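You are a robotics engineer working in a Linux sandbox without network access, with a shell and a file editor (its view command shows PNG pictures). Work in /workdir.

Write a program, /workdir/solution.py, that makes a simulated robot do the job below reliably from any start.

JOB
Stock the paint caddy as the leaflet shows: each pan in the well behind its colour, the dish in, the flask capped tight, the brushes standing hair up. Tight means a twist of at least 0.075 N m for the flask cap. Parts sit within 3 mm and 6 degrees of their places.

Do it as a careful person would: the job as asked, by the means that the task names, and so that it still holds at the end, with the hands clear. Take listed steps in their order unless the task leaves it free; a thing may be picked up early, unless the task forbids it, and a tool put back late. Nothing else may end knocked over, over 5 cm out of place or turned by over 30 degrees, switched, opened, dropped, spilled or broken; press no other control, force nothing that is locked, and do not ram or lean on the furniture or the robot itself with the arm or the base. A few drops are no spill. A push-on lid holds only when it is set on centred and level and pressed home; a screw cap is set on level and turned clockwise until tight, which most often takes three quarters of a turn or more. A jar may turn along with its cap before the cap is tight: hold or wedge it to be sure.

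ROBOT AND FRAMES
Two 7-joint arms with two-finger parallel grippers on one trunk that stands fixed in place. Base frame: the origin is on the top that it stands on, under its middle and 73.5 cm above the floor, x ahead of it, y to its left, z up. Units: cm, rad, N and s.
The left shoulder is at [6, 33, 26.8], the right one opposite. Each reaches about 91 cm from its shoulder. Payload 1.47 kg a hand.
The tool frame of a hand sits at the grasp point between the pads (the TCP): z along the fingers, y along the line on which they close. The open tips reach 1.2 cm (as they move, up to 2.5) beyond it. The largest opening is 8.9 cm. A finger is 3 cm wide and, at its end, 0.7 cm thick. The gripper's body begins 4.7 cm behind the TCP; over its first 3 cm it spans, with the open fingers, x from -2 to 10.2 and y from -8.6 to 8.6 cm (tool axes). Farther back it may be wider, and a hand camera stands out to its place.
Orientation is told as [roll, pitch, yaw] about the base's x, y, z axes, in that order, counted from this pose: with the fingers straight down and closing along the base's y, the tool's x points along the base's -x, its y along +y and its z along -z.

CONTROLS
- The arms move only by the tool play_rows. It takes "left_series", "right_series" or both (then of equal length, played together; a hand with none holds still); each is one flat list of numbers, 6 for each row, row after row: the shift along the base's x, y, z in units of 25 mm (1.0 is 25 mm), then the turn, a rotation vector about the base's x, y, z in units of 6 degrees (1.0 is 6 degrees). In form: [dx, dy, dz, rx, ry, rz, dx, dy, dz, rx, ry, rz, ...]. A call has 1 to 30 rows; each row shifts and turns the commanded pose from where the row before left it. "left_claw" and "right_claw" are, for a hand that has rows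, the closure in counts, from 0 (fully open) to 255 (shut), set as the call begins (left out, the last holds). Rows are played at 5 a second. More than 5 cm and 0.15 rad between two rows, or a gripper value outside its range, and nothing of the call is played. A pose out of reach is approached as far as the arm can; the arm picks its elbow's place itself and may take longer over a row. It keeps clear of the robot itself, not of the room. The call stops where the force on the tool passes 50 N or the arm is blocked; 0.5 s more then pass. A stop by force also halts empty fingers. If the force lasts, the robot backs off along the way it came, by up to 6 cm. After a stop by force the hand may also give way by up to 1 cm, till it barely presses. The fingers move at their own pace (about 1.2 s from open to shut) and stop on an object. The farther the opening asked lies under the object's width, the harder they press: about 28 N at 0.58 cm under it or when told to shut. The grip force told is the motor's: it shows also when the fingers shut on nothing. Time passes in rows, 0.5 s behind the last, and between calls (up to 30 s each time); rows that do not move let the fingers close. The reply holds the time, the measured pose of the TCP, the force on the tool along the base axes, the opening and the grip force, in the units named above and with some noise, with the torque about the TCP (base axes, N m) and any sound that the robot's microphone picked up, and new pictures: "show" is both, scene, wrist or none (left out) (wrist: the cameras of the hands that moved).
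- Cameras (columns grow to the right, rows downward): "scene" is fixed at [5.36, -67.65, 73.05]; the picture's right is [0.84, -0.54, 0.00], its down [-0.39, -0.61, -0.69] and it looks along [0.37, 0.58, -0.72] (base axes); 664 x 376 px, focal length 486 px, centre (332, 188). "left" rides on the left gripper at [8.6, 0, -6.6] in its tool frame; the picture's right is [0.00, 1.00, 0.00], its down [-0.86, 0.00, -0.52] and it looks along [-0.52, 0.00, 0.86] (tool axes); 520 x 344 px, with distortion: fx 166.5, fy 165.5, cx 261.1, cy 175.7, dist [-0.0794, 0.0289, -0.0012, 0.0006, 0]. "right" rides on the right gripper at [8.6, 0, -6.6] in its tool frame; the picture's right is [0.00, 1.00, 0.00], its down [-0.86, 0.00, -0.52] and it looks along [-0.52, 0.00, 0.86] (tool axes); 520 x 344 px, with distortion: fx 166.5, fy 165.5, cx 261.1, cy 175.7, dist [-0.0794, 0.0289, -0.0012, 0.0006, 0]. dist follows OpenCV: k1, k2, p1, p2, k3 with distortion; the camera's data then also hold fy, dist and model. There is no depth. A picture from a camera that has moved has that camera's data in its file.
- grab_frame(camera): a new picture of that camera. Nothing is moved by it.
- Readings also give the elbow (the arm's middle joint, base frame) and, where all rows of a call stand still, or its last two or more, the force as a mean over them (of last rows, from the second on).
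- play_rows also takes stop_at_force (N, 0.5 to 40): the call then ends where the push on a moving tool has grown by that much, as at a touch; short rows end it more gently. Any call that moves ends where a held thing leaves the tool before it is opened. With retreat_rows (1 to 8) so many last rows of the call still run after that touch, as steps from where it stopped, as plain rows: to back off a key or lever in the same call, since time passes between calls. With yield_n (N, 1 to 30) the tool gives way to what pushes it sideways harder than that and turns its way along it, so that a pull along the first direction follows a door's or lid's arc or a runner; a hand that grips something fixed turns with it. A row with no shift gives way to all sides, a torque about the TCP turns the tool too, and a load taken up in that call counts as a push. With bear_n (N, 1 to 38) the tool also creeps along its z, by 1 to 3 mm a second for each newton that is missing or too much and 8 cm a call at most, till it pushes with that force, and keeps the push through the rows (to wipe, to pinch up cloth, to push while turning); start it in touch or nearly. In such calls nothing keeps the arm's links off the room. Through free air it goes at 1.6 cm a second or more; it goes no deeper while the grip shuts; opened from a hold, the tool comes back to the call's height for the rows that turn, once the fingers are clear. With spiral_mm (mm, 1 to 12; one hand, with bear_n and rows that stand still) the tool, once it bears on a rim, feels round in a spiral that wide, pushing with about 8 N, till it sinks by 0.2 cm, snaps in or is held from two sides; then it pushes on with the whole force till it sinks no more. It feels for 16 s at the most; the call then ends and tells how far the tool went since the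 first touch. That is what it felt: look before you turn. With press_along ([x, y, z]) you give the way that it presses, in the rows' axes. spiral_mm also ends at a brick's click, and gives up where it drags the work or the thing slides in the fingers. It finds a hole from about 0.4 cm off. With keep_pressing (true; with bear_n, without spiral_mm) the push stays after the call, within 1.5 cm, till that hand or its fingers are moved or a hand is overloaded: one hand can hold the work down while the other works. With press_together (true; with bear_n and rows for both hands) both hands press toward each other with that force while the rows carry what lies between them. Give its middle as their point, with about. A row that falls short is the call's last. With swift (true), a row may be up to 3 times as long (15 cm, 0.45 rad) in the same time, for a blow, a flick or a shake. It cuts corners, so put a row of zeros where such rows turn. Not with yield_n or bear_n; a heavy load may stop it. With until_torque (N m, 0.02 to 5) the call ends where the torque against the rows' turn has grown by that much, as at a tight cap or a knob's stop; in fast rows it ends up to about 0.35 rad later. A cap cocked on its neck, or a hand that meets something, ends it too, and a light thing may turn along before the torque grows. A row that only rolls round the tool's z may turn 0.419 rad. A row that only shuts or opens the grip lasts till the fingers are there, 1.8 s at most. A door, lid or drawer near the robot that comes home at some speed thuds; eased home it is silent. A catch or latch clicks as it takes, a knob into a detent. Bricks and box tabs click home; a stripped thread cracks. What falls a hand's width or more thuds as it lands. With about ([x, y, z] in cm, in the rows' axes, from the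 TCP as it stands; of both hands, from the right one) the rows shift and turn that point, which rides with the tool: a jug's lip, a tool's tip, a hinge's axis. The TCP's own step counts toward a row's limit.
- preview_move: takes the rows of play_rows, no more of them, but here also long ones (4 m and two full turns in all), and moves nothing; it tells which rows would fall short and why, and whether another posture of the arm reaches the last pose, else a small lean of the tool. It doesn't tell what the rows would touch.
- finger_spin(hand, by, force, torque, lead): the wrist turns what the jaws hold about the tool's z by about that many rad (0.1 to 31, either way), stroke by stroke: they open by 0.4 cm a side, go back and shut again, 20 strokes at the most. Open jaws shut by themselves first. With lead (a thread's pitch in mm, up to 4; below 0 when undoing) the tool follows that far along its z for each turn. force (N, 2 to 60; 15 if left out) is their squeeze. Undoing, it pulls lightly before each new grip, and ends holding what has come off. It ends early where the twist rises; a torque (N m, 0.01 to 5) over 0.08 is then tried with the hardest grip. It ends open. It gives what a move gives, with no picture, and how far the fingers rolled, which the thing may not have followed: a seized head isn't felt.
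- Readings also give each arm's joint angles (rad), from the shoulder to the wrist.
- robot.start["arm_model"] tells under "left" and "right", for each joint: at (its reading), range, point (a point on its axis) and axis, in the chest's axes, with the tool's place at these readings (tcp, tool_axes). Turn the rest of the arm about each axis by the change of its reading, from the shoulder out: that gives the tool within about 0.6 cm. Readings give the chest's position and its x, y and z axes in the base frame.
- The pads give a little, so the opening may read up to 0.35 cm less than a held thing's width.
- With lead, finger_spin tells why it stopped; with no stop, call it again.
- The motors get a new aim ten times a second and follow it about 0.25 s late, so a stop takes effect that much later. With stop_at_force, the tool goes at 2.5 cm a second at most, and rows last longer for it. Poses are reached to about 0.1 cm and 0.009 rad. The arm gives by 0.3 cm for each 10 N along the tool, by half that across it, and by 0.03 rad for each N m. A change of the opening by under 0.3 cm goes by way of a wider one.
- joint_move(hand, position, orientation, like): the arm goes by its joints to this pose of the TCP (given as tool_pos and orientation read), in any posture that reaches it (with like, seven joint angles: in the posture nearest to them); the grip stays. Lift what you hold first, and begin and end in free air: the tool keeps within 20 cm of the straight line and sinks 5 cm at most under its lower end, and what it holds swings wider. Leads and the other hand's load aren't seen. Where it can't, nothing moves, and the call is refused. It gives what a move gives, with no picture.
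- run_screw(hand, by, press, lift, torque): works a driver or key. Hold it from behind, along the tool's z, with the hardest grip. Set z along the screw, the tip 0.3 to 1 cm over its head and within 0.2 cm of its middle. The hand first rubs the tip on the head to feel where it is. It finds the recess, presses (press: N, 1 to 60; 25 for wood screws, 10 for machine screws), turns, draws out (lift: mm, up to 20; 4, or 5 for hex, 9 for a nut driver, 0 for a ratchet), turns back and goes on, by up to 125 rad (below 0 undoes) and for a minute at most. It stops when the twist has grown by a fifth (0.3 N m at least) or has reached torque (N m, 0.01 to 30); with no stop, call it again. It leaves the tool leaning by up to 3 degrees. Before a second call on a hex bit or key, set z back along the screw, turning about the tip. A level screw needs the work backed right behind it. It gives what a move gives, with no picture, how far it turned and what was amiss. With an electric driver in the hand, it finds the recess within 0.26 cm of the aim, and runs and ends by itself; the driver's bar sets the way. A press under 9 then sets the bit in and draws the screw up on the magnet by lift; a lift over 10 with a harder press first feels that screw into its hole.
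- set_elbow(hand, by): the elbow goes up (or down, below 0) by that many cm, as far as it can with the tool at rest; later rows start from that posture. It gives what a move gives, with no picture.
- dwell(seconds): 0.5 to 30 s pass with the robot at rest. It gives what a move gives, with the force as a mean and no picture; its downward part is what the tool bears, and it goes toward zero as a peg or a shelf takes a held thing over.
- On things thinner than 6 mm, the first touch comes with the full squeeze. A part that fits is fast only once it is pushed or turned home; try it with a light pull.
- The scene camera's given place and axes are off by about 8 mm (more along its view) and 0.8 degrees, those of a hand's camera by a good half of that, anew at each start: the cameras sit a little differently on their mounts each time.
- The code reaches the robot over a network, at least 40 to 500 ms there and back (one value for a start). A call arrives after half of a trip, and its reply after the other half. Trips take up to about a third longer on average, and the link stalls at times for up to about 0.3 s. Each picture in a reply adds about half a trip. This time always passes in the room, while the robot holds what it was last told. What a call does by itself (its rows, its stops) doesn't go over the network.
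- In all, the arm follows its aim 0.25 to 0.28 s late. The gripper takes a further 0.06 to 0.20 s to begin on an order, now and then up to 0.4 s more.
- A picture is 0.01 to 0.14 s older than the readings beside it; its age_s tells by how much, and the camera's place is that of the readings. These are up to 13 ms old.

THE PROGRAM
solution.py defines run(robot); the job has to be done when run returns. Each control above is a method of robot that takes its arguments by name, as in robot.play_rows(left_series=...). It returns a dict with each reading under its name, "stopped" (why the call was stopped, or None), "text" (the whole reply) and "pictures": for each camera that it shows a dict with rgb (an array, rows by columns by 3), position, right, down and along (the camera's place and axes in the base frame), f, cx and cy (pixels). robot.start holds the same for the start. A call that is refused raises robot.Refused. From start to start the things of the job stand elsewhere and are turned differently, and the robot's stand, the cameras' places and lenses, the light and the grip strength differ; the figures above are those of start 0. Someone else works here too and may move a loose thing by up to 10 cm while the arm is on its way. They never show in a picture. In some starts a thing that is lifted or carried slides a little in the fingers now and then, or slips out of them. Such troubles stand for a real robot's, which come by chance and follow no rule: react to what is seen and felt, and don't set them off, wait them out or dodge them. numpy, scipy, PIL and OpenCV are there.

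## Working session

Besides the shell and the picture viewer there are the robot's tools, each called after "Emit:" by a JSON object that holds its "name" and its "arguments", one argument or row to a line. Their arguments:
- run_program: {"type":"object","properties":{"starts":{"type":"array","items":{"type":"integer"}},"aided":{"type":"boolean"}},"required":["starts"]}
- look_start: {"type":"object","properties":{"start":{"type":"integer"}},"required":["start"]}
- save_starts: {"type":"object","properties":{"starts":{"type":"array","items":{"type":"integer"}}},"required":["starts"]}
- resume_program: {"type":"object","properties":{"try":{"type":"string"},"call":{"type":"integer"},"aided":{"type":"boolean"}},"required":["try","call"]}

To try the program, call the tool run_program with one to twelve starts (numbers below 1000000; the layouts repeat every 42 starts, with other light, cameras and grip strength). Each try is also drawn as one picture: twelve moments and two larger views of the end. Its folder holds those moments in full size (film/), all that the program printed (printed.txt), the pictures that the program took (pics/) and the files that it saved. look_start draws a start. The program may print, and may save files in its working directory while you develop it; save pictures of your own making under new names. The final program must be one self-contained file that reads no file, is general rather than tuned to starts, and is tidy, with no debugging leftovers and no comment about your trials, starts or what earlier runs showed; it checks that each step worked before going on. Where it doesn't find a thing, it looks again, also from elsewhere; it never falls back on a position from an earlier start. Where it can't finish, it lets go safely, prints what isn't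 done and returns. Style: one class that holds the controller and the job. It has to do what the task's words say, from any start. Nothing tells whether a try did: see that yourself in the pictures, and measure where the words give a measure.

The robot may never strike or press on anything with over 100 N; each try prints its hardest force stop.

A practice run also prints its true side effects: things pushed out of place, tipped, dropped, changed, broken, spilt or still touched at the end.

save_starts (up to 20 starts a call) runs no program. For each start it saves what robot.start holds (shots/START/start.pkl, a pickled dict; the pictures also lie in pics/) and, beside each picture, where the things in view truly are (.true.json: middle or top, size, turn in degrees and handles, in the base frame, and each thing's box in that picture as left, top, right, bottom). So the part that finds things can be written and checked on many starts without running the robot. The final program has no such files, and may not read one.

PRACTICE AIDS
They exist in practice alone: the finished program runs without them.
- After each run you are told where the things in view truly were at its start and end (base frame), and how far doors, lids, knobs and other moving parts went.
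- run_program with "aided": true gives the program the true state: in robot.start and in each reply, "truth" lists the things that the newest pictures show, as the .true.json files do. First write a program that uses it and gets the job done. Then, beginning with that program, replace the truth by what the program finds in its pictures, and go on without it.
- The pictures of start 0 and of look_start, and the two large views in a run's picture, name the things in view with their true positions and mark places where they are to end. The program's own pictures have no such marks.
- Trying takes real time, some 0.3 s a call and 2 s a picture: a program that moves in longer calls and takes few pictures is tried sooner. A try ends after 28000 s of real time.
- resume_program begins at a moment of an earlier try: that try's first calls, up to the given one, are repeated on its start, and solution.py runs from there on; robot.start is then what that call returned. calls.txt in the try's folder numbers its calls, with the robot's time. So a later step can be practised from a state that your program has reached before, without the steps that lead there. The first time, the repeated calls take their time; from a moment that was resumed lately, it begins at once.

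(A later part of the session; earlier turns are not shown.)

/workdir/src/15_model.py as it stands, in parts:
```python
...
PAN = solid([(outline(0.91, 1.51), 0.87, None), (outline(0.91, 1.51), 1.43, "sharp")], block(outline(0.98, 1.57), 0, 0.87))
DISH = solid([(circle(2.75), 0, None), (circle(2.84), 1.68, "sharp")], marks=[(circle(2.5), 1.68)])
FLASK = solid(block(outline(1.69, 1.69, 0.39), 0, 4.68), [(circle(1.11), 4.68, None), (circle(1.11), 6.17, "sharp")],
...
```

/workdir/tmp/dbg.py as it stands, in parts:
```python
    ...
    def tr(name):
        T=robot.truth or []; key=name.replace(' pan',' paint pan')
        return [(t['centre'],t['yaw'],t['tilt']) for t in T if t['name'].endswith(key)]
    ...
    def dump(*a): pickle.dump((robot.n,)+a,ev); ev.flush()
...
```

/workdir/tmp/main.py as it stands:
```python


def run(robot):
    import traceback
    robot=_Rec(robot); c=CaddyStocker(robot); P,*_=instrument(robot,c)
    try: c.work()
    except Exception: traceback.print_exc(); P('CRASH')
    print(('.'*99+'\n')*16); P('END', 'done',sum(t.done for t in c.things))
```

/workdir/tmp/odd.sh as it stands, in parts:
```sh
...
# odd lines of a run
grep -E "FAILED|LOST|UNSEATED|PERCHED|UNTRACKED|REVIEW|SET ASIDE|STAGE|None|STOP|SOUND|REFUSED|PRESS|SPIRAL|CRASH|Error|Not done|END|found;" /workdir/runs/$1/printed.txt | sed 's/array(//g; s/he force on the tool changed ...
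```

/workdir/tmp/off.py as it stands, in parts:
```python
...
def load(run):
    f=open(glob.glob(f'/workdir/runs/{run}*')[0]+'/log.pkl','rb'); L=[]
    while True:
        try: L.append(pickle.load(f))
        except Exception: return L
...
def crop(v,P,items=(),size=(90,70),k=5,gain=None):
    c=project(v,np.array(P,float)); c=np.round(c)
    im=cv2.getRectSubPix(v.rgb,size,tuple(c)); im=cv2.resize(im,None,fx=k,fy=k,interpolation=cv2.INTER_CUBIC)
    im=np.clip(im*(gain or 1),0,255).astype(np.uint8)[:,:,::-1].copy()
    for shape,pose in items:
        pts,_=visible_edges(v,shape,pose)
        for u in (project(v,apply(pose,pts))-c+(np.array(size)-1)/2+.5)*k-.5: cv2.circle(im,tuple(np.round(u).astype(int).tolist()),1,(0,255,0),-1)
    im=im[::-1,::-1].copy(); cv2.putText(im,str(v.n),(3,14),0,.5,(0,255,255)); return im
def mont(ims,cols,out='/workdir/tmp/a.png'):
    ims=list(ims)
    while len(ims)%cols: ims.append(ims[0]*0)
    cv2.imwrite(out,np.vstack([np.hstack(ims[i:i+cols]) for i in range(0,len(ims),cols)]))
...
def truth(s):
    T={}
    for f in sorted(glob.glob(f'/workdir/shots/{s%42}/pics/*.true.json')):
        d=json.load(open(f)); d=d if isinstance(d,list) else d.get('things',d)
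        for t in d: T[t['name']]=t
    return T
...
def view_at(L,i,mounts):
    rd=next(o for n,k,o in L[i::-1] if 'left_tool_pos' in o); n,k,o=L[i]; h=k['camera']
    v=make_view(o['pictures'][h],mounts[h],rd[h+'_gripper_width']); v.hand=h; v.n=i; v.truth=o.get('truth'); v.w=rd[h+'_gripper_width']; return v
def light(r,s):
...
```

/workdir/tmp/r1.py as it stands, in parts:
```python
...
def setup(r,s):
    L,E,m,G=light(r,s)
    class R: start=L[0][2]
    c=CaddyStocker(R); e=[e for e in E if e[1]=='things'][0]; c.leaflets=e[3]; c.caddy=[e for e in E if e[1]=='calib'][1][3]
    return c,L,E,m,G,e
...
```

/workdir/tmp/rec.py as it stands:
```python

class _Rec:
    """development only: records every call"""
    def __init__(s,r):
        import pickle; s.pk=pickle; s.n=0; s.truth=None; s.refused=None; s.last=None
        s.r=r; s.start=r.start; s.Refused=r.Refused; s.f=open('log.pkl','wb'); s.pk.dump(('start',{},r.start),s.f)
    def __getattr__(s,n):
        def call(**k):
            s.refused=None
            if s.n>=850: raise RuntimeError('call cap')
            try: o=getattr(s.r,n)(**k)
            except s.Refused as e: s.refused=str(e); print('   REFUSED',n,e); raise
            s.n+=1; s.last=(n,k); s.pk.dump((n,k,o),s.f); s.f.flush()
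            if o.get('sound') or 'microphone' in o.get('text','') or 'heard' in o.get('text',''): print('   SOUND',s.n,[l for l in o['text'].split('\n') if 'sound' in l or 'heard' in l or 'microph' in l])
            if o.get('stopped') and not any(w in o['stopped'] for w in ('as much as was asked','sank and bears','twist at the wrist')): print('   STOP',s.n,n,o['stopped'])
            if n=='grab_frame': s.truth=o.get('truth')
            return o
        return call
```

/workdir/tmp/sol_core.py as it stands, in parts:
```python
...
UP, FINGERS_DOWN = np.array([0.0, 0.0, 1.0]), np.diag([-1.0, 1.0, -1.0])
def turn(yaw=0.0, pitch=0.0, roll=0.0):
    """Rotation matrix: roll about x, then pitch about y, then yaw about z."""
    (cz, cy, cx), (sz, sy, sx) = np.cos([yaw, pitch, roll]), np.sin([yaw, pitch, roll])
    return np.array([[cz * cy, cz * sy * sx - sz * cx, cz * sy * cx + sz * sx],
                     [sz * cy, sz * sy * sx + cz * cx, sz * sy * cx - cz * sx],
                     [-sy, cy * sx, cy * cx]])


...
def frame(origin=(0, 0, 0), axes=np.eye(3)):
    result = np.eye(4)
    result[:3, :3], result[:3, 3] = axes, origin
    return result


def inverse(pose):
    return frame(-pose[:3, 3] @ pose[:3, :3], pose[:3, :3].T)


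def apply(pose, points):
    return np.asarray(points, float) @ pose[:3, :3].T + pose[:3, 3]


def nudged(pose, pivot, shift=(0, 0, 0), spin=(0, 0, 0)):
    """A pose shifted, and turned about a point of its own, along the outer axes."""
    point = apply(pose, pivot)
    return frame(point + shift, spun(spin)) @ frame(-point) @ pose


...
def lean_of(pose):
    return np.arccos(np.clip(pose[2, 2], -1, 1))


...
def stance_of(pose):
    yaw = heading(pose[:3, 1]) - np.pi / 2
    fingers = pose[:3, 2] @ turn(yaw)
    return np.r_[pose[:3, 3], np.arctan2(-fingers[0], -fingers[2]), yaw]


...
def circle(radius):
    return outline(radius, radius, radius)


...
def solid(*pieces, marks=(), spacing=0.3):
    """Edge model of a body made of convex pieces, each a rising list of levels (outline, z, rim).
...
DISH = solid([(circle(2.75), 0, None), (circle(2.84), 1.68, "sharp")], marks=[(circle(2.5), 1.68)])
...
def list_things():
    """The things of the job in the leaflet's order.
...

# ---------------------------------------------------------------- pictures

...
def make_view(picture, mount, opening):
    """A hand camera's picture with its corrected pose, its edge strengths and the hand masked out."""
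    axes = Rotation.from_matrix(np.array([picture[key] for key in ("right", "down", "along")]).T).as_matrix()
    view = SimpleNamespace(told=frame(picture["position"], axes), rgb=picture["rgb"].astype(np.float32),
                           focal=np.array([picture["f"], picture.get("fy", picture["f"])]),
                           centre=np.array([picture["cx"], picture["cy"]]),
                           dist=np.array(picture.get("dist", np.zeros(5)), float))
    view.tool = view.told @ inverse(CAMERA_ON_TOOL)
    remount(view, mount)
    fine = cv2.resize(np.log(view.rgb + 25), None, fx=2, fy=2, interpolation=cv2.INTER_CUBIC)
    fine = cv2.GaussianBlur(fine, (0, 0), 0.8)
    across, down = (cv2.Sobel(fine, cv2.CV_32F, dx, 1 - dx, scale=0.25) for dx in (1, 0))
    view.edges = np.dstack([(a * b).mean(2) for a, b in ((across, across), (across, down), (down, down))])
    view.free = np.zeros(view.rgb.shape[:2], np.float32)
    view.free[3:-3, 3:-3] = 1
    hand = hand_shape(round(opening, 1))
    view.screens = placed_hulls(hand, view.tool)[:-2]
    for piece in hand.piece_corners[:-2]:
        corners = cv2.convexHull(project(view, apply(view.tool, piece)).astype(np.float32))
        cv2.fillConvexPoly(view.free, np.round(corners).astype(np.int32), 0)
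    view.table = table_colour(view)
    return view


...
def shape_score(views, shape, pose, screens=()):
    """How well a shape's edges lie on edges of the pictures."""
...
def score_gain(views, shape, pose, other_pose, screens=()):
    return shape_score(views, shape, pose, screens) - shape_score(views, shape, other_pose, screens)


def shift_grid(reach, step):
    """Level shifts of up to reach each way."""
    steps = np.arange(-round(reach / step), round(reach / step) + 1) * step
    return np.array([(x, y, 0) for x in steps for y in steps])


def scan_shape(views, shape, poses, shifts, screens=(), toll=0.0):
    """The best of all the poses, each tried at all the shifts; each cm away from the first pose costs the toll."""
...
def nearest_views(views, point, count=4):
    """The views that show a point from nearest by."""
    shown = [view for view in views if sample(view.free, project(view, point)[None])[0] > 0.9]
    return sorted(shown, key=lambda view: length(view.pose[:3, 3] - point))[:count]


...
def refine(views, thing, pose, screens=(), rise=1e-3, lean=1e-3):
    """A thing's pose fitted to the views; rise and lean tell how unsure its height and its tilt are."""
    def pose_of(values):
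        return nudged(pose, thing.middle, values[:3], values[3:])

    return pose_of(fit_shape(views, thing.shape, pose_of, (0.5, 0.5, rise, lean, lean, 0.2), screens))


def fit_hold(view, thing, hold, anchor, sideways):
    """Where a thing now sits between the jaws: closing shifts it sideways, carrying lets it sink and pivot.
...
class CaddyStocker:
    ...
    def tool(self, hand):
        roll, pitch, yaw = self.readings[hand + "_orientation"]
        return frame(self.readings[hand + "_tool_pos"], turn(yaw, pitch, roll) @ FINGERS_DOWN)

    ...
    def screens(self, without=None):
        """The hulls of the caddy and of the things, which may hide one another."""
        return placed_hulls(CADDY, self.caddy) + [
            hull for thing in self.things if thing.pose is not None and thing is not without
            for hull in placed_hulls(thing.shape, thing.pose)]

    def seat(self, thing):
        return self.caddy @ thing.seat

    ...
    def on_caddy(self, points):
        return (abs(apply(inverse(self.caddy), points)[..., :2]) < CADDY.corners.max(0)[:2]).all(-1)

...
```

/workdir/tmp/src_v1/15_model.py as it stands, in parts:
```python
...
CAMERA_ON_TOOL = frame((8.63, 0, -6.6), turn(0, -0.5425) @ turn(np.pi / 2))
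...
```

```bash
cd /workdir && for d in runs/016_* runs/018_* runs/019_*; do echo "== $d"; sed 's/array(//g; s/he force on the tool changed by as muc.*//' $d/printed.txt | awk '/PLAN dish/{f=1} /PLAN flask/{f=0} f' | grep -E "hold B|lower|placed dish" | head -12 | cut -c1-150; done
```

```text
== runs/016_start43
[385 675s]   hold B [-0.  0.] -0.1 deg sc 0.46 ('true-est', [-0.02,  0.05,  0.05]), 0)
[388 680s]   lower True err [-0.02 -0.09  0.23] pitch 0.00 press 
[391 683s]   placed dish True 1 off 0.09 lean 0.5 sc 0.66 seat [30.04  7.23  3.04] [([30.0, 7.2, 3.1], -2.0, 0)]
== runs/016_start47
[394 893s]   hold B [-0.    0.01] -0.4 deg sc 0.41 ('true-est', [-0.1 , -0.02,  0.08]), 0)
[397 899s]   lower True err [-0.09  0.01  0.23] pitch -0.29 press 
[400 903s]   placed dish True 1 off 0.18 lean 0.5 sc 0.51 seat [ 20.14 -42.85   3.04] [([20.2, -42.8, 3.1], -82.0, 0)]
== runs/016_start54
== runs/016_start57
[429 808s]   hold B [-0.    0.02] -0.2 deg sc 0.48 ('true-est', [-0.19, -0.06,  0.15]), 0)
[433 829s]   lower True err [-0.22  0.23 -0.03] pitch 0.01 SPIRAL 
[436 832s]   placed dish True 1 off 0.20 lean 0.4 sc 0.61 seat [ 19.49 -13.19   3.04] [([19.4, -13.1, 3.1], -13.0, 0)]
== runs/016_start67
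[410 793s]   hold B [-0.    0.01] -0.1 deg sc 0.50 ('true-est', [-0.08, -0.05,  0.08]), 0)
[413 796s]   lower True err [-0.01  0.01  0.27] pitch 0.00 press 
[416 799s]   placed dish True 1 off 0.18 lean 0.6 sc 0.54 seat [ 22.81 -13.34   3.04] [([22.8, -13.3, 3.4], -15.0, 6)]
== runs/016_start74
[389 726s]   hold B [-0.    0.02] -0.3 deg sc 0.44 ('true-est', [-0.16, -0.06, -0.02]), 0)
[392 731s]   lower True err [-0.04  0.03  0.29] pitch -0.29 press 
[395 734s]   placed dish True 1 off 0.16 lean 2.0 sc 0.38 seat [ 18.93 -21.46   3.04] [([19.0, -21.3, 3.4], -75.0, 6)]
== runs/018_start47
[382 877s]   hold B [-0.    0.02] -0.4 deg sc 0.43 ('true-est', [-0.24, -0.  ,  0.06]), 0)
[385 883s]   lower True err [-0.01  0.02  0.24] pitch -0.29 PRESS 
[388 887s]   placed dish True 1 off 0.18 sc 0.46 miss 0.11 seat [ 20.53 -42.92   3.04] [([20.7, -43.0, 3.4], -53.0, 6)]
== runs/018_start50
[314 514s]   hold B [-0.  0.] -0.1 deg sc 0.36 ('true-est', [-0.19,  0.01,  0.11]), 0)
[331 541s]   hold B [-0.    0.01] -0.1 deg sc 0.35 ('true-est', [-0.18,  0.01,  0.  ]), 0)
[335 563s]   lower True err [ 0.02 -0.1   0.07] pitch -0.30 SPIRAL 
== runs/018_start54
[334 623s]   hold B [-0.    0.01] -0.0 deg sc 0.29 ('true-est', [-0.05,  0.04,  0.14]), 0)
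[337 628s]   lower FAILED err [-0.02 -0.04  0.48] pitch -0.30 PRESS 
[340 630s]   hold B [-0.    0.01] 0.0 deg sc 0.29 ('true-est', [-0.11,  0.07,  0.1 ]), 0)
[344 652s]   lower True err [-0.19  0.12  0.06] pitch -0.30 SPIRAL 
[347 656s]   placed dish True 1 off 0.12 sc 0.50 miss 0.15 seat [ 21.43 -34.42   3.04] [([21.4, -34.4, 3.1], -96.0, 0)]
== runs/018_start57
[352 613s]   hold B [-0.    0.13] -0.2 deg sc 0.45 ('true-est', [-0.08, -0.04,  0.07]), 0)
[355 618s]   lower True err [0.02 0.07 0.35] pitch 0.00 PRESS 
[358 620s]   placed dish True 1 off 0.04 sc 0.62 miss 0.09 seat [ 19.76 -13.15   3.04] [([19.8, -13.1, 3.1], -39.0, 0)]
== runs/018_start63
[367 575s]   hold B [-0.    0.01] -0.2 deg sc 0.53 ('true-est', [-0.08, -0.09,  0.05]), 0)
[370 580s]   lower True err [-0.03  0.03  0.3 ] pitch 0.00 PRESS 
[373 582s]   placed dish True 1 off 0.09 sc 0.54 miss 0.09 seat [ 25.26 -12.96   3.04] [([25.3, -12.8, 3.4], 2.0, 6)]
== runs/018_start74
[669 1302s]   hold B [-0.    0.02] -0.3 deg sc 0.41 ('true-est', [-0.18, -0.08,  0.06]), 0)
[671 1306s]   lower True err [-0.07  0.04  0.03] pitch -0.29  
[674 1308s]   placed dish True 1 off 0.09 sc 0.56 miss 0.22 seat [ 18.11 -21.9    3.04] [([18.1, -21.8, 3.1], -52.0, 0)]
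== runs/019_start43
[371 630s]   hold B [-0.    0.01] -0.0 deg sc 0.47 ('true-est', [-0.03, -0.04,  0.11]), 0)
[374 635s]   lower FAILED err [-0.07  0.03  0.28] pitch -0.00 PRESS 
[377 637s]   hold B [-0.   -0.12] 0.1 deg sc 0.35 ('true-est', [-0.07, -0.02,  0.24]), 6)
[380 641s]   lower True err [-0.02  0.03  0.14] pitch -0.00 PRESS 
[383 644s]   placed dish PERCHED 1 sc 0.49 miss 0.26 seat [30.15  7.23  3.04] [([30.1, 7.3, 3.3], 0.0, 5)]
== runs/019_start50
[344 558s]   hold B [ 0.   -0.71] 0.2 deg sc 0.35 ('true-est', [-0.23, -0.03,  0.09]), 1)
[382 638s]   hold B [-0.    0.02] -0.1 deg sc 0.33 ('true-est', [-0.18, -0.01,  0.04]), 0)
[399 664s]   hold B [-0.  0.] -0.2 deg sc 0.37 ('true-est', [-0.16,  0.02,  0.01]), 0)
[403 686s]   lower True err [-0.12 -0.1   0.11] pitch -0.30 SPIRAL 
== runs/019_start54
[454 950s]   hold B [-0.   -0.16] -0.1 deg sc 0.32 ('true-est', [-0.2 , -0.01, -0.  ]), 3)
[457 955s]   lower FAILED err [-0.05 -0.09  0.55] pitch -0.30 PRESS 
[460 957s]   hold B [-0.   -0.16] -0.0 deg sc 0.32 ('true-est', [-0.19,  0.06,  0.28]), 1)
[464 967s]   lower True err [-0.28  0.07 -0.14] pitch -0.30 SPIRAL t sank and bears again, or is held fro
[467 970s]   placed dish True 1 sc 0.49 miss 0.17 seat [ 20.9  -34.39   3.04] [([20.9, -34.4, 3.1], -96.0, 0)]
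== runs/019_start57
[361 637s]   hold B [-0. -0.] -0.1 deg sc 0.43 ('true-est', [-0.23, -0.09,  0.18]), 0)
[363 641s]   lower True err [-0.1   0.05  0.08] pitch 0.00  
[366 643s]   placed dish True 1 sc 0.59 miss 0.08 seat [ 19.9  -13.25   3.04] [([19.9, -13.1, 3.2], -14.0, 1)]
== runs/019_start63
[338 548s]   hold B [-0.    0.01] -0.2 deg sc 0.55 ('true-est', [-0.05, -0.07,  0.05]), 0)
[341 552s]   lower FAILED err [-0.03  0.03  0.18] pitch 0.00 PRESS 
[344 554s]   hold B [ 0.   -0.06] 0.2 deg sc 0.35 ('true-est', [-0.03, -0.04,  0.2 ]), 5)
[347 558s]   lower True err [0.02 0.1  0.18] pitch -0.00 PRESS 
[350 561s]   placed dish PERCHED 1 sc 0.55 miss 0.10 seat [ 25.21 -13.02   3.04] [([25.3, -12.8, 3.4], 3.0, 6)]
== runs/019_start74
[381 705s]   hold B [-0.    0.02] -0.3 deg sc 0.40 ('true-est', [-0.19, -0.06,  0.09]), 0)
[384 710s]   lower FAILED err [ 0.03 -0.    0.23] pitch -0.29 PRESS 
[387 712s]   hold B [-0.   -0.21] -0.1 deg sc 0.29 ('true-est', [-0.27, -0.03,  0.31]), 6)
[389 715s]   lower True err [0.02 0.05 0.18] pitch -0.29  
[392 718s]   placed dish True 1 sc 0.54 miss 0.22 seat [ 18.76 -21.23   3.04] [([18.8, -21.1, 3.1], -55.0, 0)]
```

```bash
cd /workdir/tmp && cat > t2.py <<'EOF'
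from v import *
import collections
W=collections.defaultdict(list)
for d in sorted(glob.glob('/workdir/runs/01[89]_*')):
    r,s=d.split('/')[-1].split('_start'); L,E,m,G=light(r,s)
    for e in E:
        if e[1]=='hold' and e[5]:
            o=L[e[0]-1][2]; h=L[e[0]][1]['camera']; w=o[h+'_gripper_width']
            k=e[2].split()[-1] if 'brush' not in e[2] else e[2]
            if k=='pan': k+='L' if w>2.8 else 'S'
            W[k].append((w,r+'_'+s,e[0]))
    del L
for k,v in W.items():
    v.sort(); print(k,len(v),np.percentile([x[0] for x in v],[0,5,50,95,100]),v[:2],v[-5:])
EOF
python3 t2.py
```

```text
panS 18 [1.97  1.978 2.005 2.034 2.06 ] [(1.97, '018_50', 1959), (1.98, '019_63', 228)] [(2.01, '019_43', 165), (2.02, '018_50', 3611), (2.02, '019_50', 78), (2.03, '018_57', 168), (2.06, '019_54', 292)]
panL 179 [3.1   3.17  3.2   3.265 3.74 ] [(3.1, '018_74', 478), (3.11, '018_50', 1189)] [(3.48, '019_63', 158), (3.54, '018_63', 171), (3.56, '018_63', 185), (3.66, '018_63', 155), (3.74, '019_50', 176)]
dish 13 [5.43  5.448 5.49  5.6   5.6  ] [(5.43, '018_50', 309), (5.46, '018_54', 329)] [(5.54, '018_63', 363), (5.56, '019_63', 334), (5.59, '019_57', 357), (5.6, '018_57', 348), (5.6, '019_43', 367)]
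flask 12 [3.36  3.371 3.4   3.42  3.42 ] [(3.36, '018_74', 682), (3.38, '019_54', 475)] [(3.41, '018_54', 355), (3.41, '019_57', 374), (3.42, '018_47', 396), (3.42, '019_63', 371), (3.42, '019_74', 400)]
cap 12 [2.8   2.828 2.87  2.894 2.9  ] [(2.8, '018_54', 373), (2.85, '019_54', 492)] [(2.88, '019_63', 388), (2.89, '018_63', 398), (2.89, '018_74', 700), (2.89, '019_43', 448), (2.9, '019_50', 443)]
black brush 13 [1.04  1.04  1.08  1.108 1.12 ] [(1.04, '018_63', 420), (1.04, '019_54', 515)] [(1.09, '018_47', 445), (1.09, '018_54', 396), (1.1, '019_50', 465), (1.1, '019_57', 432), (1.12, '018_57', 487)]
blue brush 12 [0.87 0.87 0.88 0.89 0.89] [(0.87, '018_47', 463), (0.87, '018_54', 414)] [(0.89, '018_57', 507), (0.89, '019_50', 483), (0.89, '019_54', 554), (0.89, '019_57', 451), (0.89, '019_63', 428)]
red brush 12 [0.66  0.666 0.685 0.7   0.7  ] [(0.66, '019_43', 514), (0.67, '018_50', 434)] [(0.69, '018_63', 457), (0.69, '018_74', 761), (0.69, '019_74', 487), (0.7, '018_54', 434), (0.7, '019_63', 446)]
```

```bash
cd /workdir && for d in runs/018_* runs/019_*; do echo "== $d"; sed 's/array(//g; s/he force on the tool changed by as muc.*//' $d/printed.txt | awk '/PLAN dish/{f=1} /PLAN flask/{f=0} f' | grep -E "PLAN|again dish|hold A" | head -3 | cut -c1-150; done; cd tmp; python3 -c "
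from off import *
T=truth(5)
for k,v in T.items():
    if 'dish' in k or 'flask' in k or 'red' in k or 'caddy' in k: print(v)
"
```

```text
== runs/018_start47
[369 849s] PLAN dish ('right', [36.77, -0.31,  3.11, -0.3 ,  2.89]), 5.55, 7.0, '') dt 2.0
[374 861s]   again dish ok 1 [ 40.95 -44.2    0.84] d [-0.09  0.04] sc 0.57 miss 0.03 [([41.1, -44.2, 0.9], -61.0, 0)]
[377 866s]   hold A [0.13 0.  ] -0.1 deg sc 0.53 ('true-est', [-0.25, -0.05,  0.07]), 0)
== runs/018_start50
[301 485s] PLAN dish ('right', [40.29,  0.25,  3.11, -0.3 ,  3.94]), 5.55, 7.0, '') dt 2.4
[306 501s]   again dish ok 1 [ 45.01 -23.2    0.84] d [-0.07 -0.07] sc 0.62 miss 0.23 [([45.0, -23.1, 0.9], 35.0, 0)]
[309 505s]   hold A [0.09 0.  ] 0.0 deg sc 0.46 ('true-est', [-0.16, -0.01,  0.06]), 0)
== runs/018_start54
[321 589s] PLAN dish ('right', [34.37,  0.  ,  3.11, -0.3 ,  2.61]), 5.55, 7.0, '') dt 3.4
[326 608s]   again dish ok 1 [ 40.31 -32.83   0.84] d [-0.07  0.09] sc 0.58 miss 0.06 [([40.3, -32.9, 0.9], -110.0, 0)]
[329 613s]   hold A [0.13 0.  ] 0.1 deg sc 0.48 ('true-est', [-0.06,  0.04,  0.07]), 0)
== runs/018_start57
[340 594s] PLAN dish ('right', [39.08,  0.6 ,  2.76,  0.  ,  2.  ]), 5.55, 7.0, '') dt 0.8
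[345 603s]   again dish ok 1 [ 38.26 -11.     0.84] d [-0.05  0.06] sc 0.56 miss 0.05 [([38.3, -11.0, 0.9], -127.0, 0)]
[348 607s]   hold A [-0.03 -0.  ] 0.2 deg sc 0.36 ('true-est', [-0.03,  0.01,  0.2 ]), 0)
== runs/018_start63
[355 556s] PLAN dish ('right', [42.61,  0.59,  2.76,  0.  ,  2.04]), 5.55, 7.0, '') dt 0.8
[360 565s]   again dish ok 1 [41.3  -9.33  0.84] d [-0.1  -0.04] sc 0.56 miss 0.05 [([41.3, -9.3, 0.9], -87.0, 0)]
[363 569s]   hold A [0.06 0.  ] -0.0 deg sc 0.44 ('true-est', [-0.01,  0.06,  0.07]), 0)
== runs/018_start74
[656 1278s] PLAN dish ('right', [35.66,  0.32,  3.11, -0.3 ,  3.31]), 5.55, 7.0, '') dt 1.9
[661 1288s]   again dish ok 1 [ 39.81 -21.83   0.84] d [-0.08 -0.05] sc 0.49 miss 0.03 [([39.9, -21.7, 0.9], -73.0, 0)]
[664 1292s]   hold A [0.03 0.  ] -0.2 deg sc 0.49 ('true-est', [-0.11, -0.03,  0.04]), 0)
== runs/019_start43
[359 611s] PLAN dish ('right', [41.61,  0.52,  2.76,  0.  ,  2.07]), 5.55, 7.0, '') dt 0.5
[364 620s]   again dish ok 1 [ 42.16 -12.5    0.84] d [-0.05 -0.01] sc 0.58 miss 0.05 [([42.2, -12.5, 0.9], -98.0, 0)]
[367 624s]   hold A [0.03 0.  ] 0.1 deg sc 0.45 ('true-est', [-0.08,  0.01,  0.08]), 0)
== runs/019_start50
[331 536s] PLAN dish ('right', [40.29,  0.25,  3.11, -0.3 ,  3.93]), 5.55, 7.0, '') dt 1.3
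[336 545s]   again dish ok 1 [ 45.   -23.21   0.84] d [-0.07 -0.09] sc 0.60 miss 0.22 [([45.0, -23.1, 0.9], 35.0, 0)]
[339 550s]   hold A [0.09 0.  ] -0.1 deg sc 0.48 ('true-est', [-0.12,  0.05,  0.04]), 0)
== runs/019_start54
[440 920s] PLAN dish ('right', [34.37,  0.  ,  3.11, -0.3 ,  2.58]), 5.55, 7.0, '') dt 3.6
[446 935s]   again dish ok 1 [ 40.32 -32.84   0.84] d [-0.07  0.01] sc 0.57 miss 0.02 [([40.3, -32.9, 0.9], -110.0, 0)]
[449 940s]   hold A [0.13 0.  ] 0.0 deg sc 0.46 ('true-est', [-0.1 ,  0.03,  0.07]), 0)
== runs/019_start57
[349 617s] PLAN dish ('right', [39.08,  0.6 ,  2.76,  0.  ,  1.48]), 5.55, 7.0, '') dt 0.5
[354 626s]   again dish ok 1 [ 38.28 -11.     0.84] d [-0.02  0.05] sc 0.59 miss 0.08 [([38.3, -11.0, 0.9], -127.0, 0)]
[357 630s]   hold A [0.09 0.  ] -0.1 deg sc 0.42 ('true-est', [-0.19,  0.  ,  0.2 ]), 0)
== runs/019_start63
[326 529s] PLAN dish ('right', [42.57,  0.59,  2.76,  0.  ,  2.02]), 5.55, 7.0, '') dt 0.4
[331 538s]   again dish ok 1 [41.31 -9.28  0.84] d [-0.08  0.05] sc 0.58 miss 0.05 [([41.3, -9.3, 0.9], -87.0, 0)]
[334 542s]   hold A [0.08 0.  ] 0.1 deg sc 0.42 ('true-est', [-0.02,  0.05,  0.08]), 0)
== runs/019_start74
[368 680s] PLAN dish ('right', [35.63,  0.32,  3.11, -0.3 ,  3.31]), 5.55, 7.0, '') dt 1.4
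[373 690s]   again dish ok 1 [ 39.79 -21.8    0.84] d [-0.06  0.01] sc 0.50 miss 0.03 [([39.9, -21.7, 0.9], -73.0, 0)]
[376 694s]   hold A [0.04 0.  ] -0.1 deg sc 0.49 ('true-est', [-0.15,  0.01,  0.06]), 0)
{'name': 'paint caddy', 'centre': [23.3, -33.5, 1.4], 'size': [27.0, 15.0, 2.8], 'yaw': -85.0, 'tilt': 0, 'foot_top_z': [0.0, 2.8], 'box': [274, 195, 348, 254]}
{'name': 'red paint pan', 'centre': [42.3, -52.4, 0.7], 'size': [2.0, 3.2, 1.4], 'yaw': -76.0, 'tilt': 0, 'foot_top_z': [0.0, 1.5], 'box': [379, 238, 390, 247]}
{'name': 'mixing dish', 'centre': [41.1, -44.2, 0.9], 'size': [5.6, 5.6, 1.8], 'yaw': -61.0, 'tilt': 0, 'foot_top_z': [0.0, 1.8], 'box': [362, 221, 378, 235]}
{'name': 'square water flask', 'centre': [36.3, -31.2, 3.1], 'size': [3.4, 3.4, 6.2], 'yaw': -155.0, 'tilt': 0, 'foot_top_z': [0.0, 6.2], 'box': [335, 195, 348, 214]}
{'name': 'thin red brush', 'centre': [34.1, -11.2, 1.7], 'size': [0.7, 0.7, 16.0], 'yaw': -88.0, 'tilt': 90, 'foot_top_z': [1.3, 2.2]}
```

```bash
cd /workdir/tmp && cat > d1.py <<'EOF'
from r1 import *
D=[]; ims=[]
for a in ['019_50','019_54','019_57','019_63','019_74','019_43','018_47']:
    r,s=a.split('_'); c,L,E,m,G,e=setup(r,s)
    ag=[x for x in E if x[1]=='again' and x[2]=='dish'][0]; H=[x for x in E if x[1]=='hold' and x[2]=='dish']
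    sv=[view_at(L,i,m) for i in G if i<=e[0]]; near=nearest_views(sv,ag[4][:3,3],4)
    vs=[view_at(L,i,m) for i in (ag[0],H[0][0],H[1][0])]
    D.append((a,near,vs,ag[3],ag[4],H[:2]))
    ims+=[crop(v,p[:3,3]+UP,size=(150,120),k=3) for v,p in ((vs[0],ag[4]),(vs[1],ag[4]))]
    del L,sv
pickle.dump(D,open('dish.pkl','wb')); mont(ims[:12],4)
EOF
python3 d1.py; ls -la dish.pkl
```

```text
-rw-r--r-- 1 agent agent 561224776 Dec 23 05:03 dish.pkl
```

View /workdir/tmp/a.png

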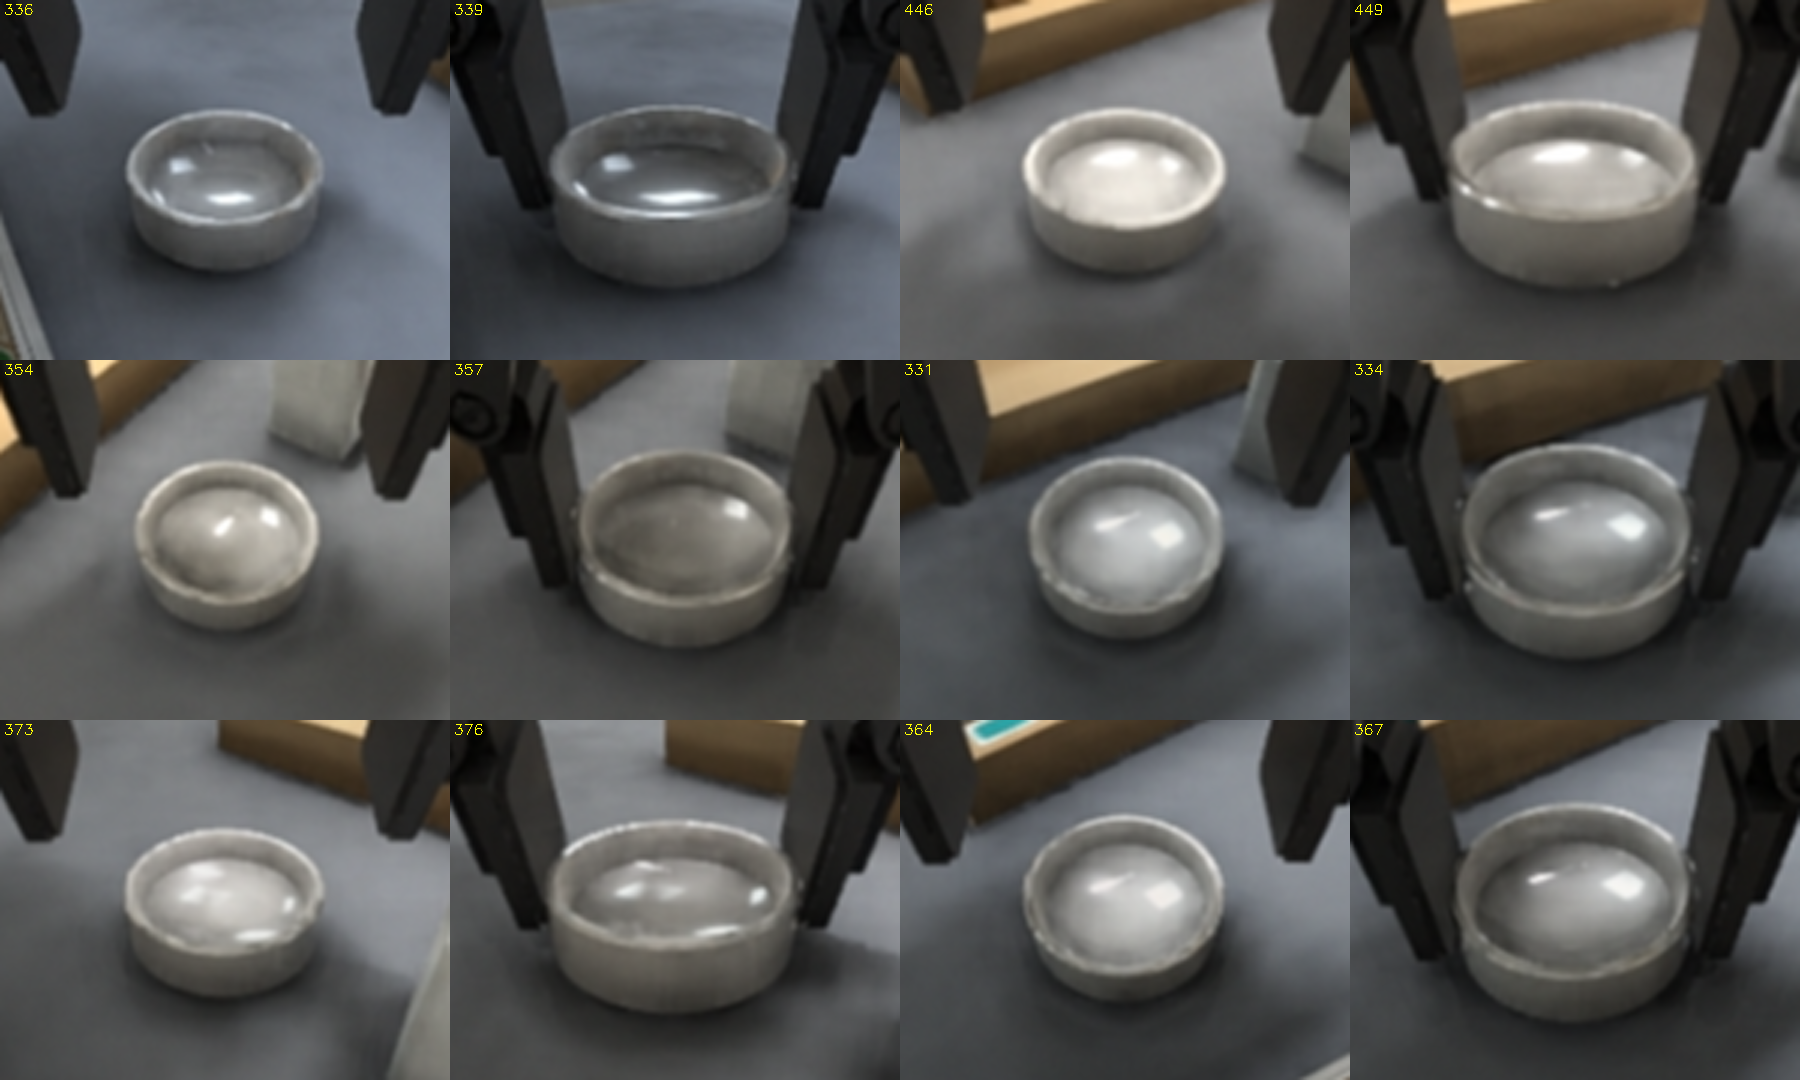

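```bash
cd /workdir/tmp && cat > d2.py <<'EOF'
from v import *
D=pickle.load(open('dish.pkl','rb')); t=[x for x in list_things() if x.kind=='dish'][0]
V={'old':DISH,
 'h1.78':solid([(circle(2.75), 0, None), (circle(2.84), 1.78, "sharp")], marks=[(circle(2.5), 1.78)]),
 'h1.78r2.8':solid([(circle(2.75), 0, None), (circle(2.8), 1.78, "sharp")], marks=[(circle(2.55), 1.78)]),
 'bottom':solid([(circle(2.75), 0.05, "sharp"), (circle(2.84), 1.68, "sharp")], marks=[(circle(2.5), 1.68)]),
 'bottom1.75':solid([(circle(2.75), 0.0, "sharp"), (circle(2.82), 1.75, "sharp")], marks=[(circle(2.55), 1.75)]),
 'bead':solid([(circle(2.75), 0.0, "sharp"), (circle(2.82), 1.65, "soft"),(circle(2.78),1.76,"soft"),(circle(2.67),1.8,"soft")], marks=[(circle(2.55), 1.72)]),
 'bead2':solid([(circle(2.75), 0.0, "sharp"), (circle(2.82), 1.65, "soft"),(circle(2.78),1.76,"soft"),(circle(2.67),1.8,"soft")]),
 'bead3':solid([(circle(2.75), 0.0, None), (circle(2.82), 1.65, "soft"),(circle(2.78),1.76,"soft"),(circle(2.67),1.8,"soft")], marks=[(circle(2.55), 1.72)]),
}
for k,sh in V.items():
    t.shape=sh; rows=[]
    for a,near,vs,p0,p1,H in D:
        ac=np.cross(vs[0].tool[:3,1],UP); tr=[[x['centre'] for x in v.truth if 'dish' in x['name']][0] for v in vs]
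        pm=refine(near,t,p0); pa=refine(vs[:1],t,pm)
        h0=inverse(vs[1].tool)@frame((pa-p1)[:3,3])@vs[1].tool@H[0][3]; hA=fit_hold(vs[1],t,h0,t.middle,True); hB=fit_hold(vs[2],t,hA,t.middle,False)
        f=lambda tr,p,v:(tr-apply(p,t.middle))@np.cross(v.tool[:3,1],UP)
        rows.append([f(tr[0],pm,vs[0]),f(tr[0],pa,vs[0]),f(tr[1],vs[1].tool@hA,vs[1]),f(tr[2],vs[2].tool@hB,vs[2]),shape_score(near,sh,pm),shape_score(vs[:1],sh,pa),shape_score(vs[1:2],sh,vs[1].tool@hA)])
    rows=np.array(rows); print(k,rows.mean(0),rows.std(0)[:4],rows[:,2])
EOF
python3 d2.py
```

```text
old [ 0.013 -0.061 -0.129 -0.164  0.645  0.574  0.464] [0.056 0.056 0.069 0.083] [-0.124 -0.101 -0.191 -0.018 -0.148 -0.075 -0.245]
h1.78 [-0.019  0.036  0.011 -0.024  0.643  0.564  0.504] [0.052 0.046 0.062 0.063] [ 0.052  0.071 -0.087  0.081  0.01   0.023 -0.073]
h1.78r2.8 [-0.011  0.057  0.031 -0.004  0.631  0.549  0.499] [0.055 0.053 0.06  0.066] [ 0.004  0.122 -0.052  0.104  0.045  0.026 -0.031]
bottom [ 0.014 -0.044 -0.125 -0.159  0.608  0.576  0.474] [0.056 0.052 0.069 0.083] [-0.122 -0.1   -0.182 -0.012 -0.147 -0.072 -0.239]
bottom1.75 [ 0.002  0.004 -0.038 -0.073  0.593  0.559  0.519] [0.055 0.06  0.061 0.075] [-0.065  0.018 -0.105  0.059 -0.034 -0.011 -0.127]
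bead [ 0.013 -0.038 -0.1   -0.135  0.595  0.598  0.523] [0.06  0.056 0.07  0.089] [-0.092 -0.109 -0.153  0.019 -0.122 -0.034 -0.211]
bead2 [ 0.013 -0.038 -0.1   -0.135  0.595  0.598  0.523] [0.06  0.056 0.07  0.089] [-0.092 -0.109 -0.153  0.019 -0.122 -0.034 -0.211]
bead3 [ 0.009 -0.032 -0.051 -0.086  0.695  0.59   0.462] [0.062 0.054 0.06  0.076] [-0.031 -0.062 -0.116  0.065 -0.059 -0.027 -0.129]
```

```bash
cd /workdir && sed -i 's/DISH = solid(\[(circle(2.75), 0, None), (circle(2.84), 1.68, "sharp")\], marks=\[(circle(2.5), 1.68)\])/DISH = solid([(circle(2.75), 0, None), (circle(2.84), 1.78, "sharp")], marks=[(circle(2.5), 1.78)])/' src/15_model.py && ./build.sh tmp/rec.py tmp/dbg.py tmp/main.py && cd tmp && cat > b1.py <<'EOF'
"bias of hold and of aim"
from v import *
import collections
T={t.name:t for t in list_things()}; R=collections.defaultdict(list)
for a in sys.argv[1:]:
    r,s=a.split('_'); L,E,m,G=light(r,s)
    def tru(i,name):
        k=[x for x in L[i][2].get('truth') or [] if x['name'].endswith(name.replace(' pan',' paint pan'))]; return k[0] if k else None
    last=None
    for e in E:
        if e[1]=='hold' and not e[5]:
            p=L[e[0]][2]['pictures']; h=list(p)[0]; p=p[h]
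            tool=frame(p['position'],np.array([p[k] for k in ('right','down','along')]).T)@inverse(CAMERA_ON_TOOL); t=T[e[2]]; x=tru(e[0],e[2])
            last=(e[2],tool,None if x is None else x['centre']-apply(tool@e[4],t.middle))
        if e[1]=='placed' and last and last[0]==e[2] and last[2] is not None and e[4] is not None:
            x=tru(e[0],e[2]); t=T[e[2]]; tool=last[1]; ac=np.cross(tool[:3,1],UP); B=np.array([ac,tool[:3,1],UP])
            if x is None: continue
            es=x['centre']-apply(e[3],t.middle); pitch=round(stance_of(tool)[3],1)
            R[t.kind,pitch if t.kind=='pan' else 0].append(np.r_[B@last[2],B@es,(B@(last[2]-es))[:2]])
    del L
for k in sorted(R): v=np.array(R[k]); print(k,len(v),v.mean(0).round(2),v.std(0).round(2))
EOF
python3 b1.py 019_50 019_54 019_57 019_63 019_74 019_43 018_47 018_57 018_63
```

```text
('brush', 0) 4 [-0.    0.03 -0.13  0.07  0.03  0.   -0.08  0.  ] [0.09 0.04 0.15 0.07 0.05 0.   0.03 0.04]
('dish', 0) 8 [-0.15 -0.03  0.12 -0.12 -0.04  0.16 -0.03  0.01] [0.09 0.05 0.1  0.07 0.03 0.13 0.12 0.04]
('flask', 0) 9 [-0.07 -0.01  0.01 -0.03 -0.02  0.01 -0.04  0.01] [0.12 0.03 0.06 0.06 0.03 0.   0.14 0.02]
('pan', np.float64(-0.5)) 21 [-0.03 -0.02  0.05 -0.04 -0.01 -0.    0.   -0.01] [0.2  0.04 0.08 0.06 0.05 0.06 0.17 0.06]
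('pan', np.float64(-0.3)) 15 [ 0.01  0.    0.04  0.01 -0.01 -0.02  0.    0.02] [0.1  0.03 0.06 0.05 0.04 0.   0.09 0.05]
('pan', np.float64(0.0)) 70 [-0.03 -0.02  0.06 -0.01 -0.01 -0.02 -0.01 -0.01] [0.09 0.04 0.08 0.05 0.05 0.   0.08 0.06]
('pan', np.float64(0.3)) 3 [ 0.11 -0.   -0.2  -0.   -0.02 -0.02  0.11  0.01] [0.06 0.05 0.12 0.02 0.04 0.   0.06 0.08]
('pan', np.float64(0.5)) 1 [ 0.01  0.02 -0.01  0.   -0.03 -0.02  0.01  0.05] [0. 0. 0. 0. 0. 0. 0. 0.]
('pan', np.float64(0.6)) 3 [ 0.03  0.01 -0.01  0.    0.05 -0.02  0.03 -0.04] [0.05 0.02 0.09 0.01 0.04 0.   0.05 0.02]
('pan', np.float64(0.7)) 1 [ 0.01  0.06 -0.05  0.01 -0.02 -0.02 -0.    0.08] [0. 0. 0. 0. 0. 0. 0. 0.]
```

```bash
cd /workdir/tmp && cat > s9.py <<'EOF'
"dish perch data"
from r1 import *
out=[]
for a in sys.argv[1:]:
    r,s=a.split('_'); c,L,E,m,G,e=setup(r,s); cnt=0
    for i,ev in enumerate(E):
        end=next((x for x in E[i+1:] if x[1]=='state'),None)
        if end is None: break
        c.caddy=end[2]
        if ev[1]=='before' and ev[5] is not None and c.on_caddy(np.array(ev[5])) and ev[4]['dish'][0] is not None and c.on_caddy(ev[4]['dish'][2]):
            cnt+=1
            if cnt>3: continue
            idx=[g for g in G if ev[0]<g<=end[0]][:4]
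        elif ev[1]=='placed' and ev[2]=='dish': idx=[ev[0]]
        else: continue
        vs=[view_at(L,g,m) for g in idx]; k=[t for v in vs for t in v.truth or [] if 'dish' in t['name']]
        for t in c.things: t.pose=c.seat(t) if end[4][t.name][1] else None
        t=c.things[12]; seat=c.seat(t); scr=c.screens(t); near=nearest_views(vs,apply(seat,t.middle))
        if not k or not near: continue
        def gain(views):
            perches=[]
            for yaw in np.arange(8) * np.pi / 4:
                side = turn(yaw)[:, 0]; reach = (t.shape.corners @ side).max()
                perches.append(seat @ nudged(frame(), -reach * side, 0.2 * side, np.cross(side, UP) * t.sink / 2 / reach))
            perch, level = (scan_shape(views, t.shape, poses, shift_grid(0.15, 0.075), scr) for poses in (perches, [seat]))
            f=refine(views,t,perch,scr,rise=.3,lean=.1); g=refine(views,t,level,scr,rise=.3,lean=.1)
            return np.array([shape_score(views,t.shape,level,scr),score_gain(views,t.shape,perch,level,scr),np.degrees(lean_of(f)),f[2,3]-2.2,shape_score(views,t.shape,f,scr),np.degrees(lean_of(g)),g[2,3]-2.2,shape_score(views,t.shape,g,scr)]).round(2)
        print(a,ev[0],len(near),'tilt',k[0]['tilt'],gain(near),[float(gain([v])[1]) for v in near] if len(near)>1 else '',flush=True)
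    del L
EOF
(python3 s9.py 019_63 019_43 019_57 019_74 019_50 019_54 > s9a.txt 2>&1 & python3 s9.py 018_47 018_63 018_57 018_54 016_67 016_74 > s9b.txt 2>&1; wait); cat s9a.txt s9b.txt
```

```text
019_63 350 1 tilt 6 [0.56 0.08 5.22 0.18 0.64 0.71 0.01 0.55] 
019_63 350 4 tilt 6 [0.64 0.02 5.85 0.14 0.67 5.78 0.14 0.67] [0.02, -0.01, 0.06, -0.0]
019_63 456 4 tilt 0 [ 0.55 -0.03  0.91 -0.2   0.56  0.6  -0.23  0.56] [-0.03, 0.0, 0.0, -0.05]
019_43 383 1 tilt 5 [0.53 0.06 5.07 0.19 0.63 0.89 0.03 0.52] 
019_43 383 4 tilt 5 [0.63 0.01 5.33 0.14 0.65 4.45 0.13 0.65] [-0.0, -0.0, 0.04, -0.0]
019_43 549 2 tilt 0 [ 0.55 -0.04  0.88 -0.05  0.54  0.38 -0.16  0.54] [-0.02, -0.05]
019_43 564 4 tilt 0 [ 0.62 -0.03  1.71 -0.16  0.64  1.08 -0.2   0.64] [-0.05, -0.02, -0.02, -0.01]
019_57 366 1 tilt 1 [ 0.6  -0.1   4.63  0.11  0.5   0.54 -0.06  0.6 ] 
019_57 409 4 tilt 1 [ 0.65 -0.08  1.43 -0.03  0.66  1.38 -0.04  0.66] [-0.07, -0.02, -0.04, -0.08]
019_57 481 4 tilt 1 [ 0.57 -0.03  1.52 -0.2   0.58  1.17 -0.24  0.59] [-0.04, -0.01, -0.01, -0.03]
019_74 392 1 tilt 0 [ 0.54 -0.16  3.92  0.01  0.45  0.46 -0.03  0.55] 
019_74 497 4 tilt 0 [ 0.56 -0.03  0.81 -0.19  0.57  0.37 -0.23  0.57] [-0.05, 0.0, -0.02, -0.05]
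019_50 406 4 tilt 0 [ 0.62 -0.09  0.58 -0.1   0.63  0.32 -0.13  0.64] [-0.04, -0.07, -0.08, -0.08]
019_50 511 4 tilt 0 [ 0.57 -0.06  5.39  0.03  0.54  0.4  -0.23  0.59] [-0.06, -0.07, -0.05, -0.05]
019_50 526 4 tilt 0 [ 0.59 -0.04  0.55 -0.18  0.6   0.35 -0.21  0.6 ] [-0.02, -0.01, -0.02, -0.04]
019_54 467 1 tilt 0 [ 0.48 -0.15  5.91  0.26  0.34  0.46 -0.12  0.5 ] 
019_54 566 4 tilt 0 [ 0.52 -0.02  0.98 -0.2   0.53  0.68 -0.25  0.52] [-0.02, -0.04, -0.03, -0.01]
019_54 601 4 tilt 0 [ 0.51 -0.02  6.2   0.04  0.48  0.91 -0.28  0.52] [-0.04, -0.01, -0.03, -0.01]
019_54 616 4 tilt 0 [ 0.53 -0.02  1.16 -0.19  0.54  0.98 -0.23  0.54] [-0.0, -0.01, -0.04, -0.03]
018_47 388 1 tilt 6 [0.44 0.02 5.45 0.21 0.53 2.4  0.15 0.46] 
018_47 491 4 tilt 0 [ 0.57 -0.08  4.89 -0.06  0.53  0.32 -0.25  0.59] [-0.07, -0.07, -0.09, -0.08]
018_47 506 4 tilt 0 [ 0.58 -0.07  0.7  -0.21  0.6   0.39 -0.24  0.6 ] [-0.02, -0.06, -0.07, -0.1]
018_63 373 1 tilt 6 [0.54 0.09 5.09 0.17 0.64 1.33 0.05 0.54] 
018_63 467 3 tilt 0 [ 0.55 -0.08  6.28 -0.08  0.49  0.79 -0.38  0.57] [-0.06, -0.1, -0.06]
018_63 483 4 tilt 0 [ 0.56 -0.04  0.98 -0.22  0.56  0.77 -0.27  0.56] [-0.03, -0.01, 0.0, -0.04]
018_63 510 4 tilt 0 [ 0.56 -0.03  1.   -0.21  0.58  0.42 -0.24  0.57] [-0.03, 0.0, -0.02, -0.06]
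018_57 358 1 tilt 0 [ 0.61 -0.11  5.15  0.24  0.52  0.15 -0.04  0.61] 
018_57 535 4 tilt 0 [ 0.58 -0.04  0.53 -0.28  0.59  0.41 -0.32  0.59] [-0.06, -0.0, -0.02, -0.02]
018_57 562 4 tilt 0 [ 0.52 -0.05  6.41  0.05  0.48  0.19 -0.23  0.53] [-0.03, -0.02, -0.08, -0.01]
018_57 586 4 tilt 0 [ 0.54 -0.04  6.55 -0.    0.51  0.23 -0.18  0.55] [-0.07, -0.03, -0.07, 0.0]
018_54 347 1 tilt 0 [ 0.48 -0.17  5.93  0.21  0.33  0.18 -0.08  0.5 ] 
018_54 444 4 tilt 0 [ 0.49 -0.05  0.54 -0.25  0.5   1.1  -0.34  0.51] [-0.01, -0.05, -0.05, -0.05]
018_54 459 4 tilt 0 [ 0.49 -0.04  1.55 -0.22  0.49  1.1  -0.31  0.51] [0.01, -0.04, -0.05, -0.02]
016_67 416 1 tilt 6 [0.56 0.1  5.62 0.19 0.65 1.34 0.05 0.53] 
016_74 395 1 tilt 6 [0.42 0.06 5.77 0.31 0.48 1.31 0.14 0.44] 
```

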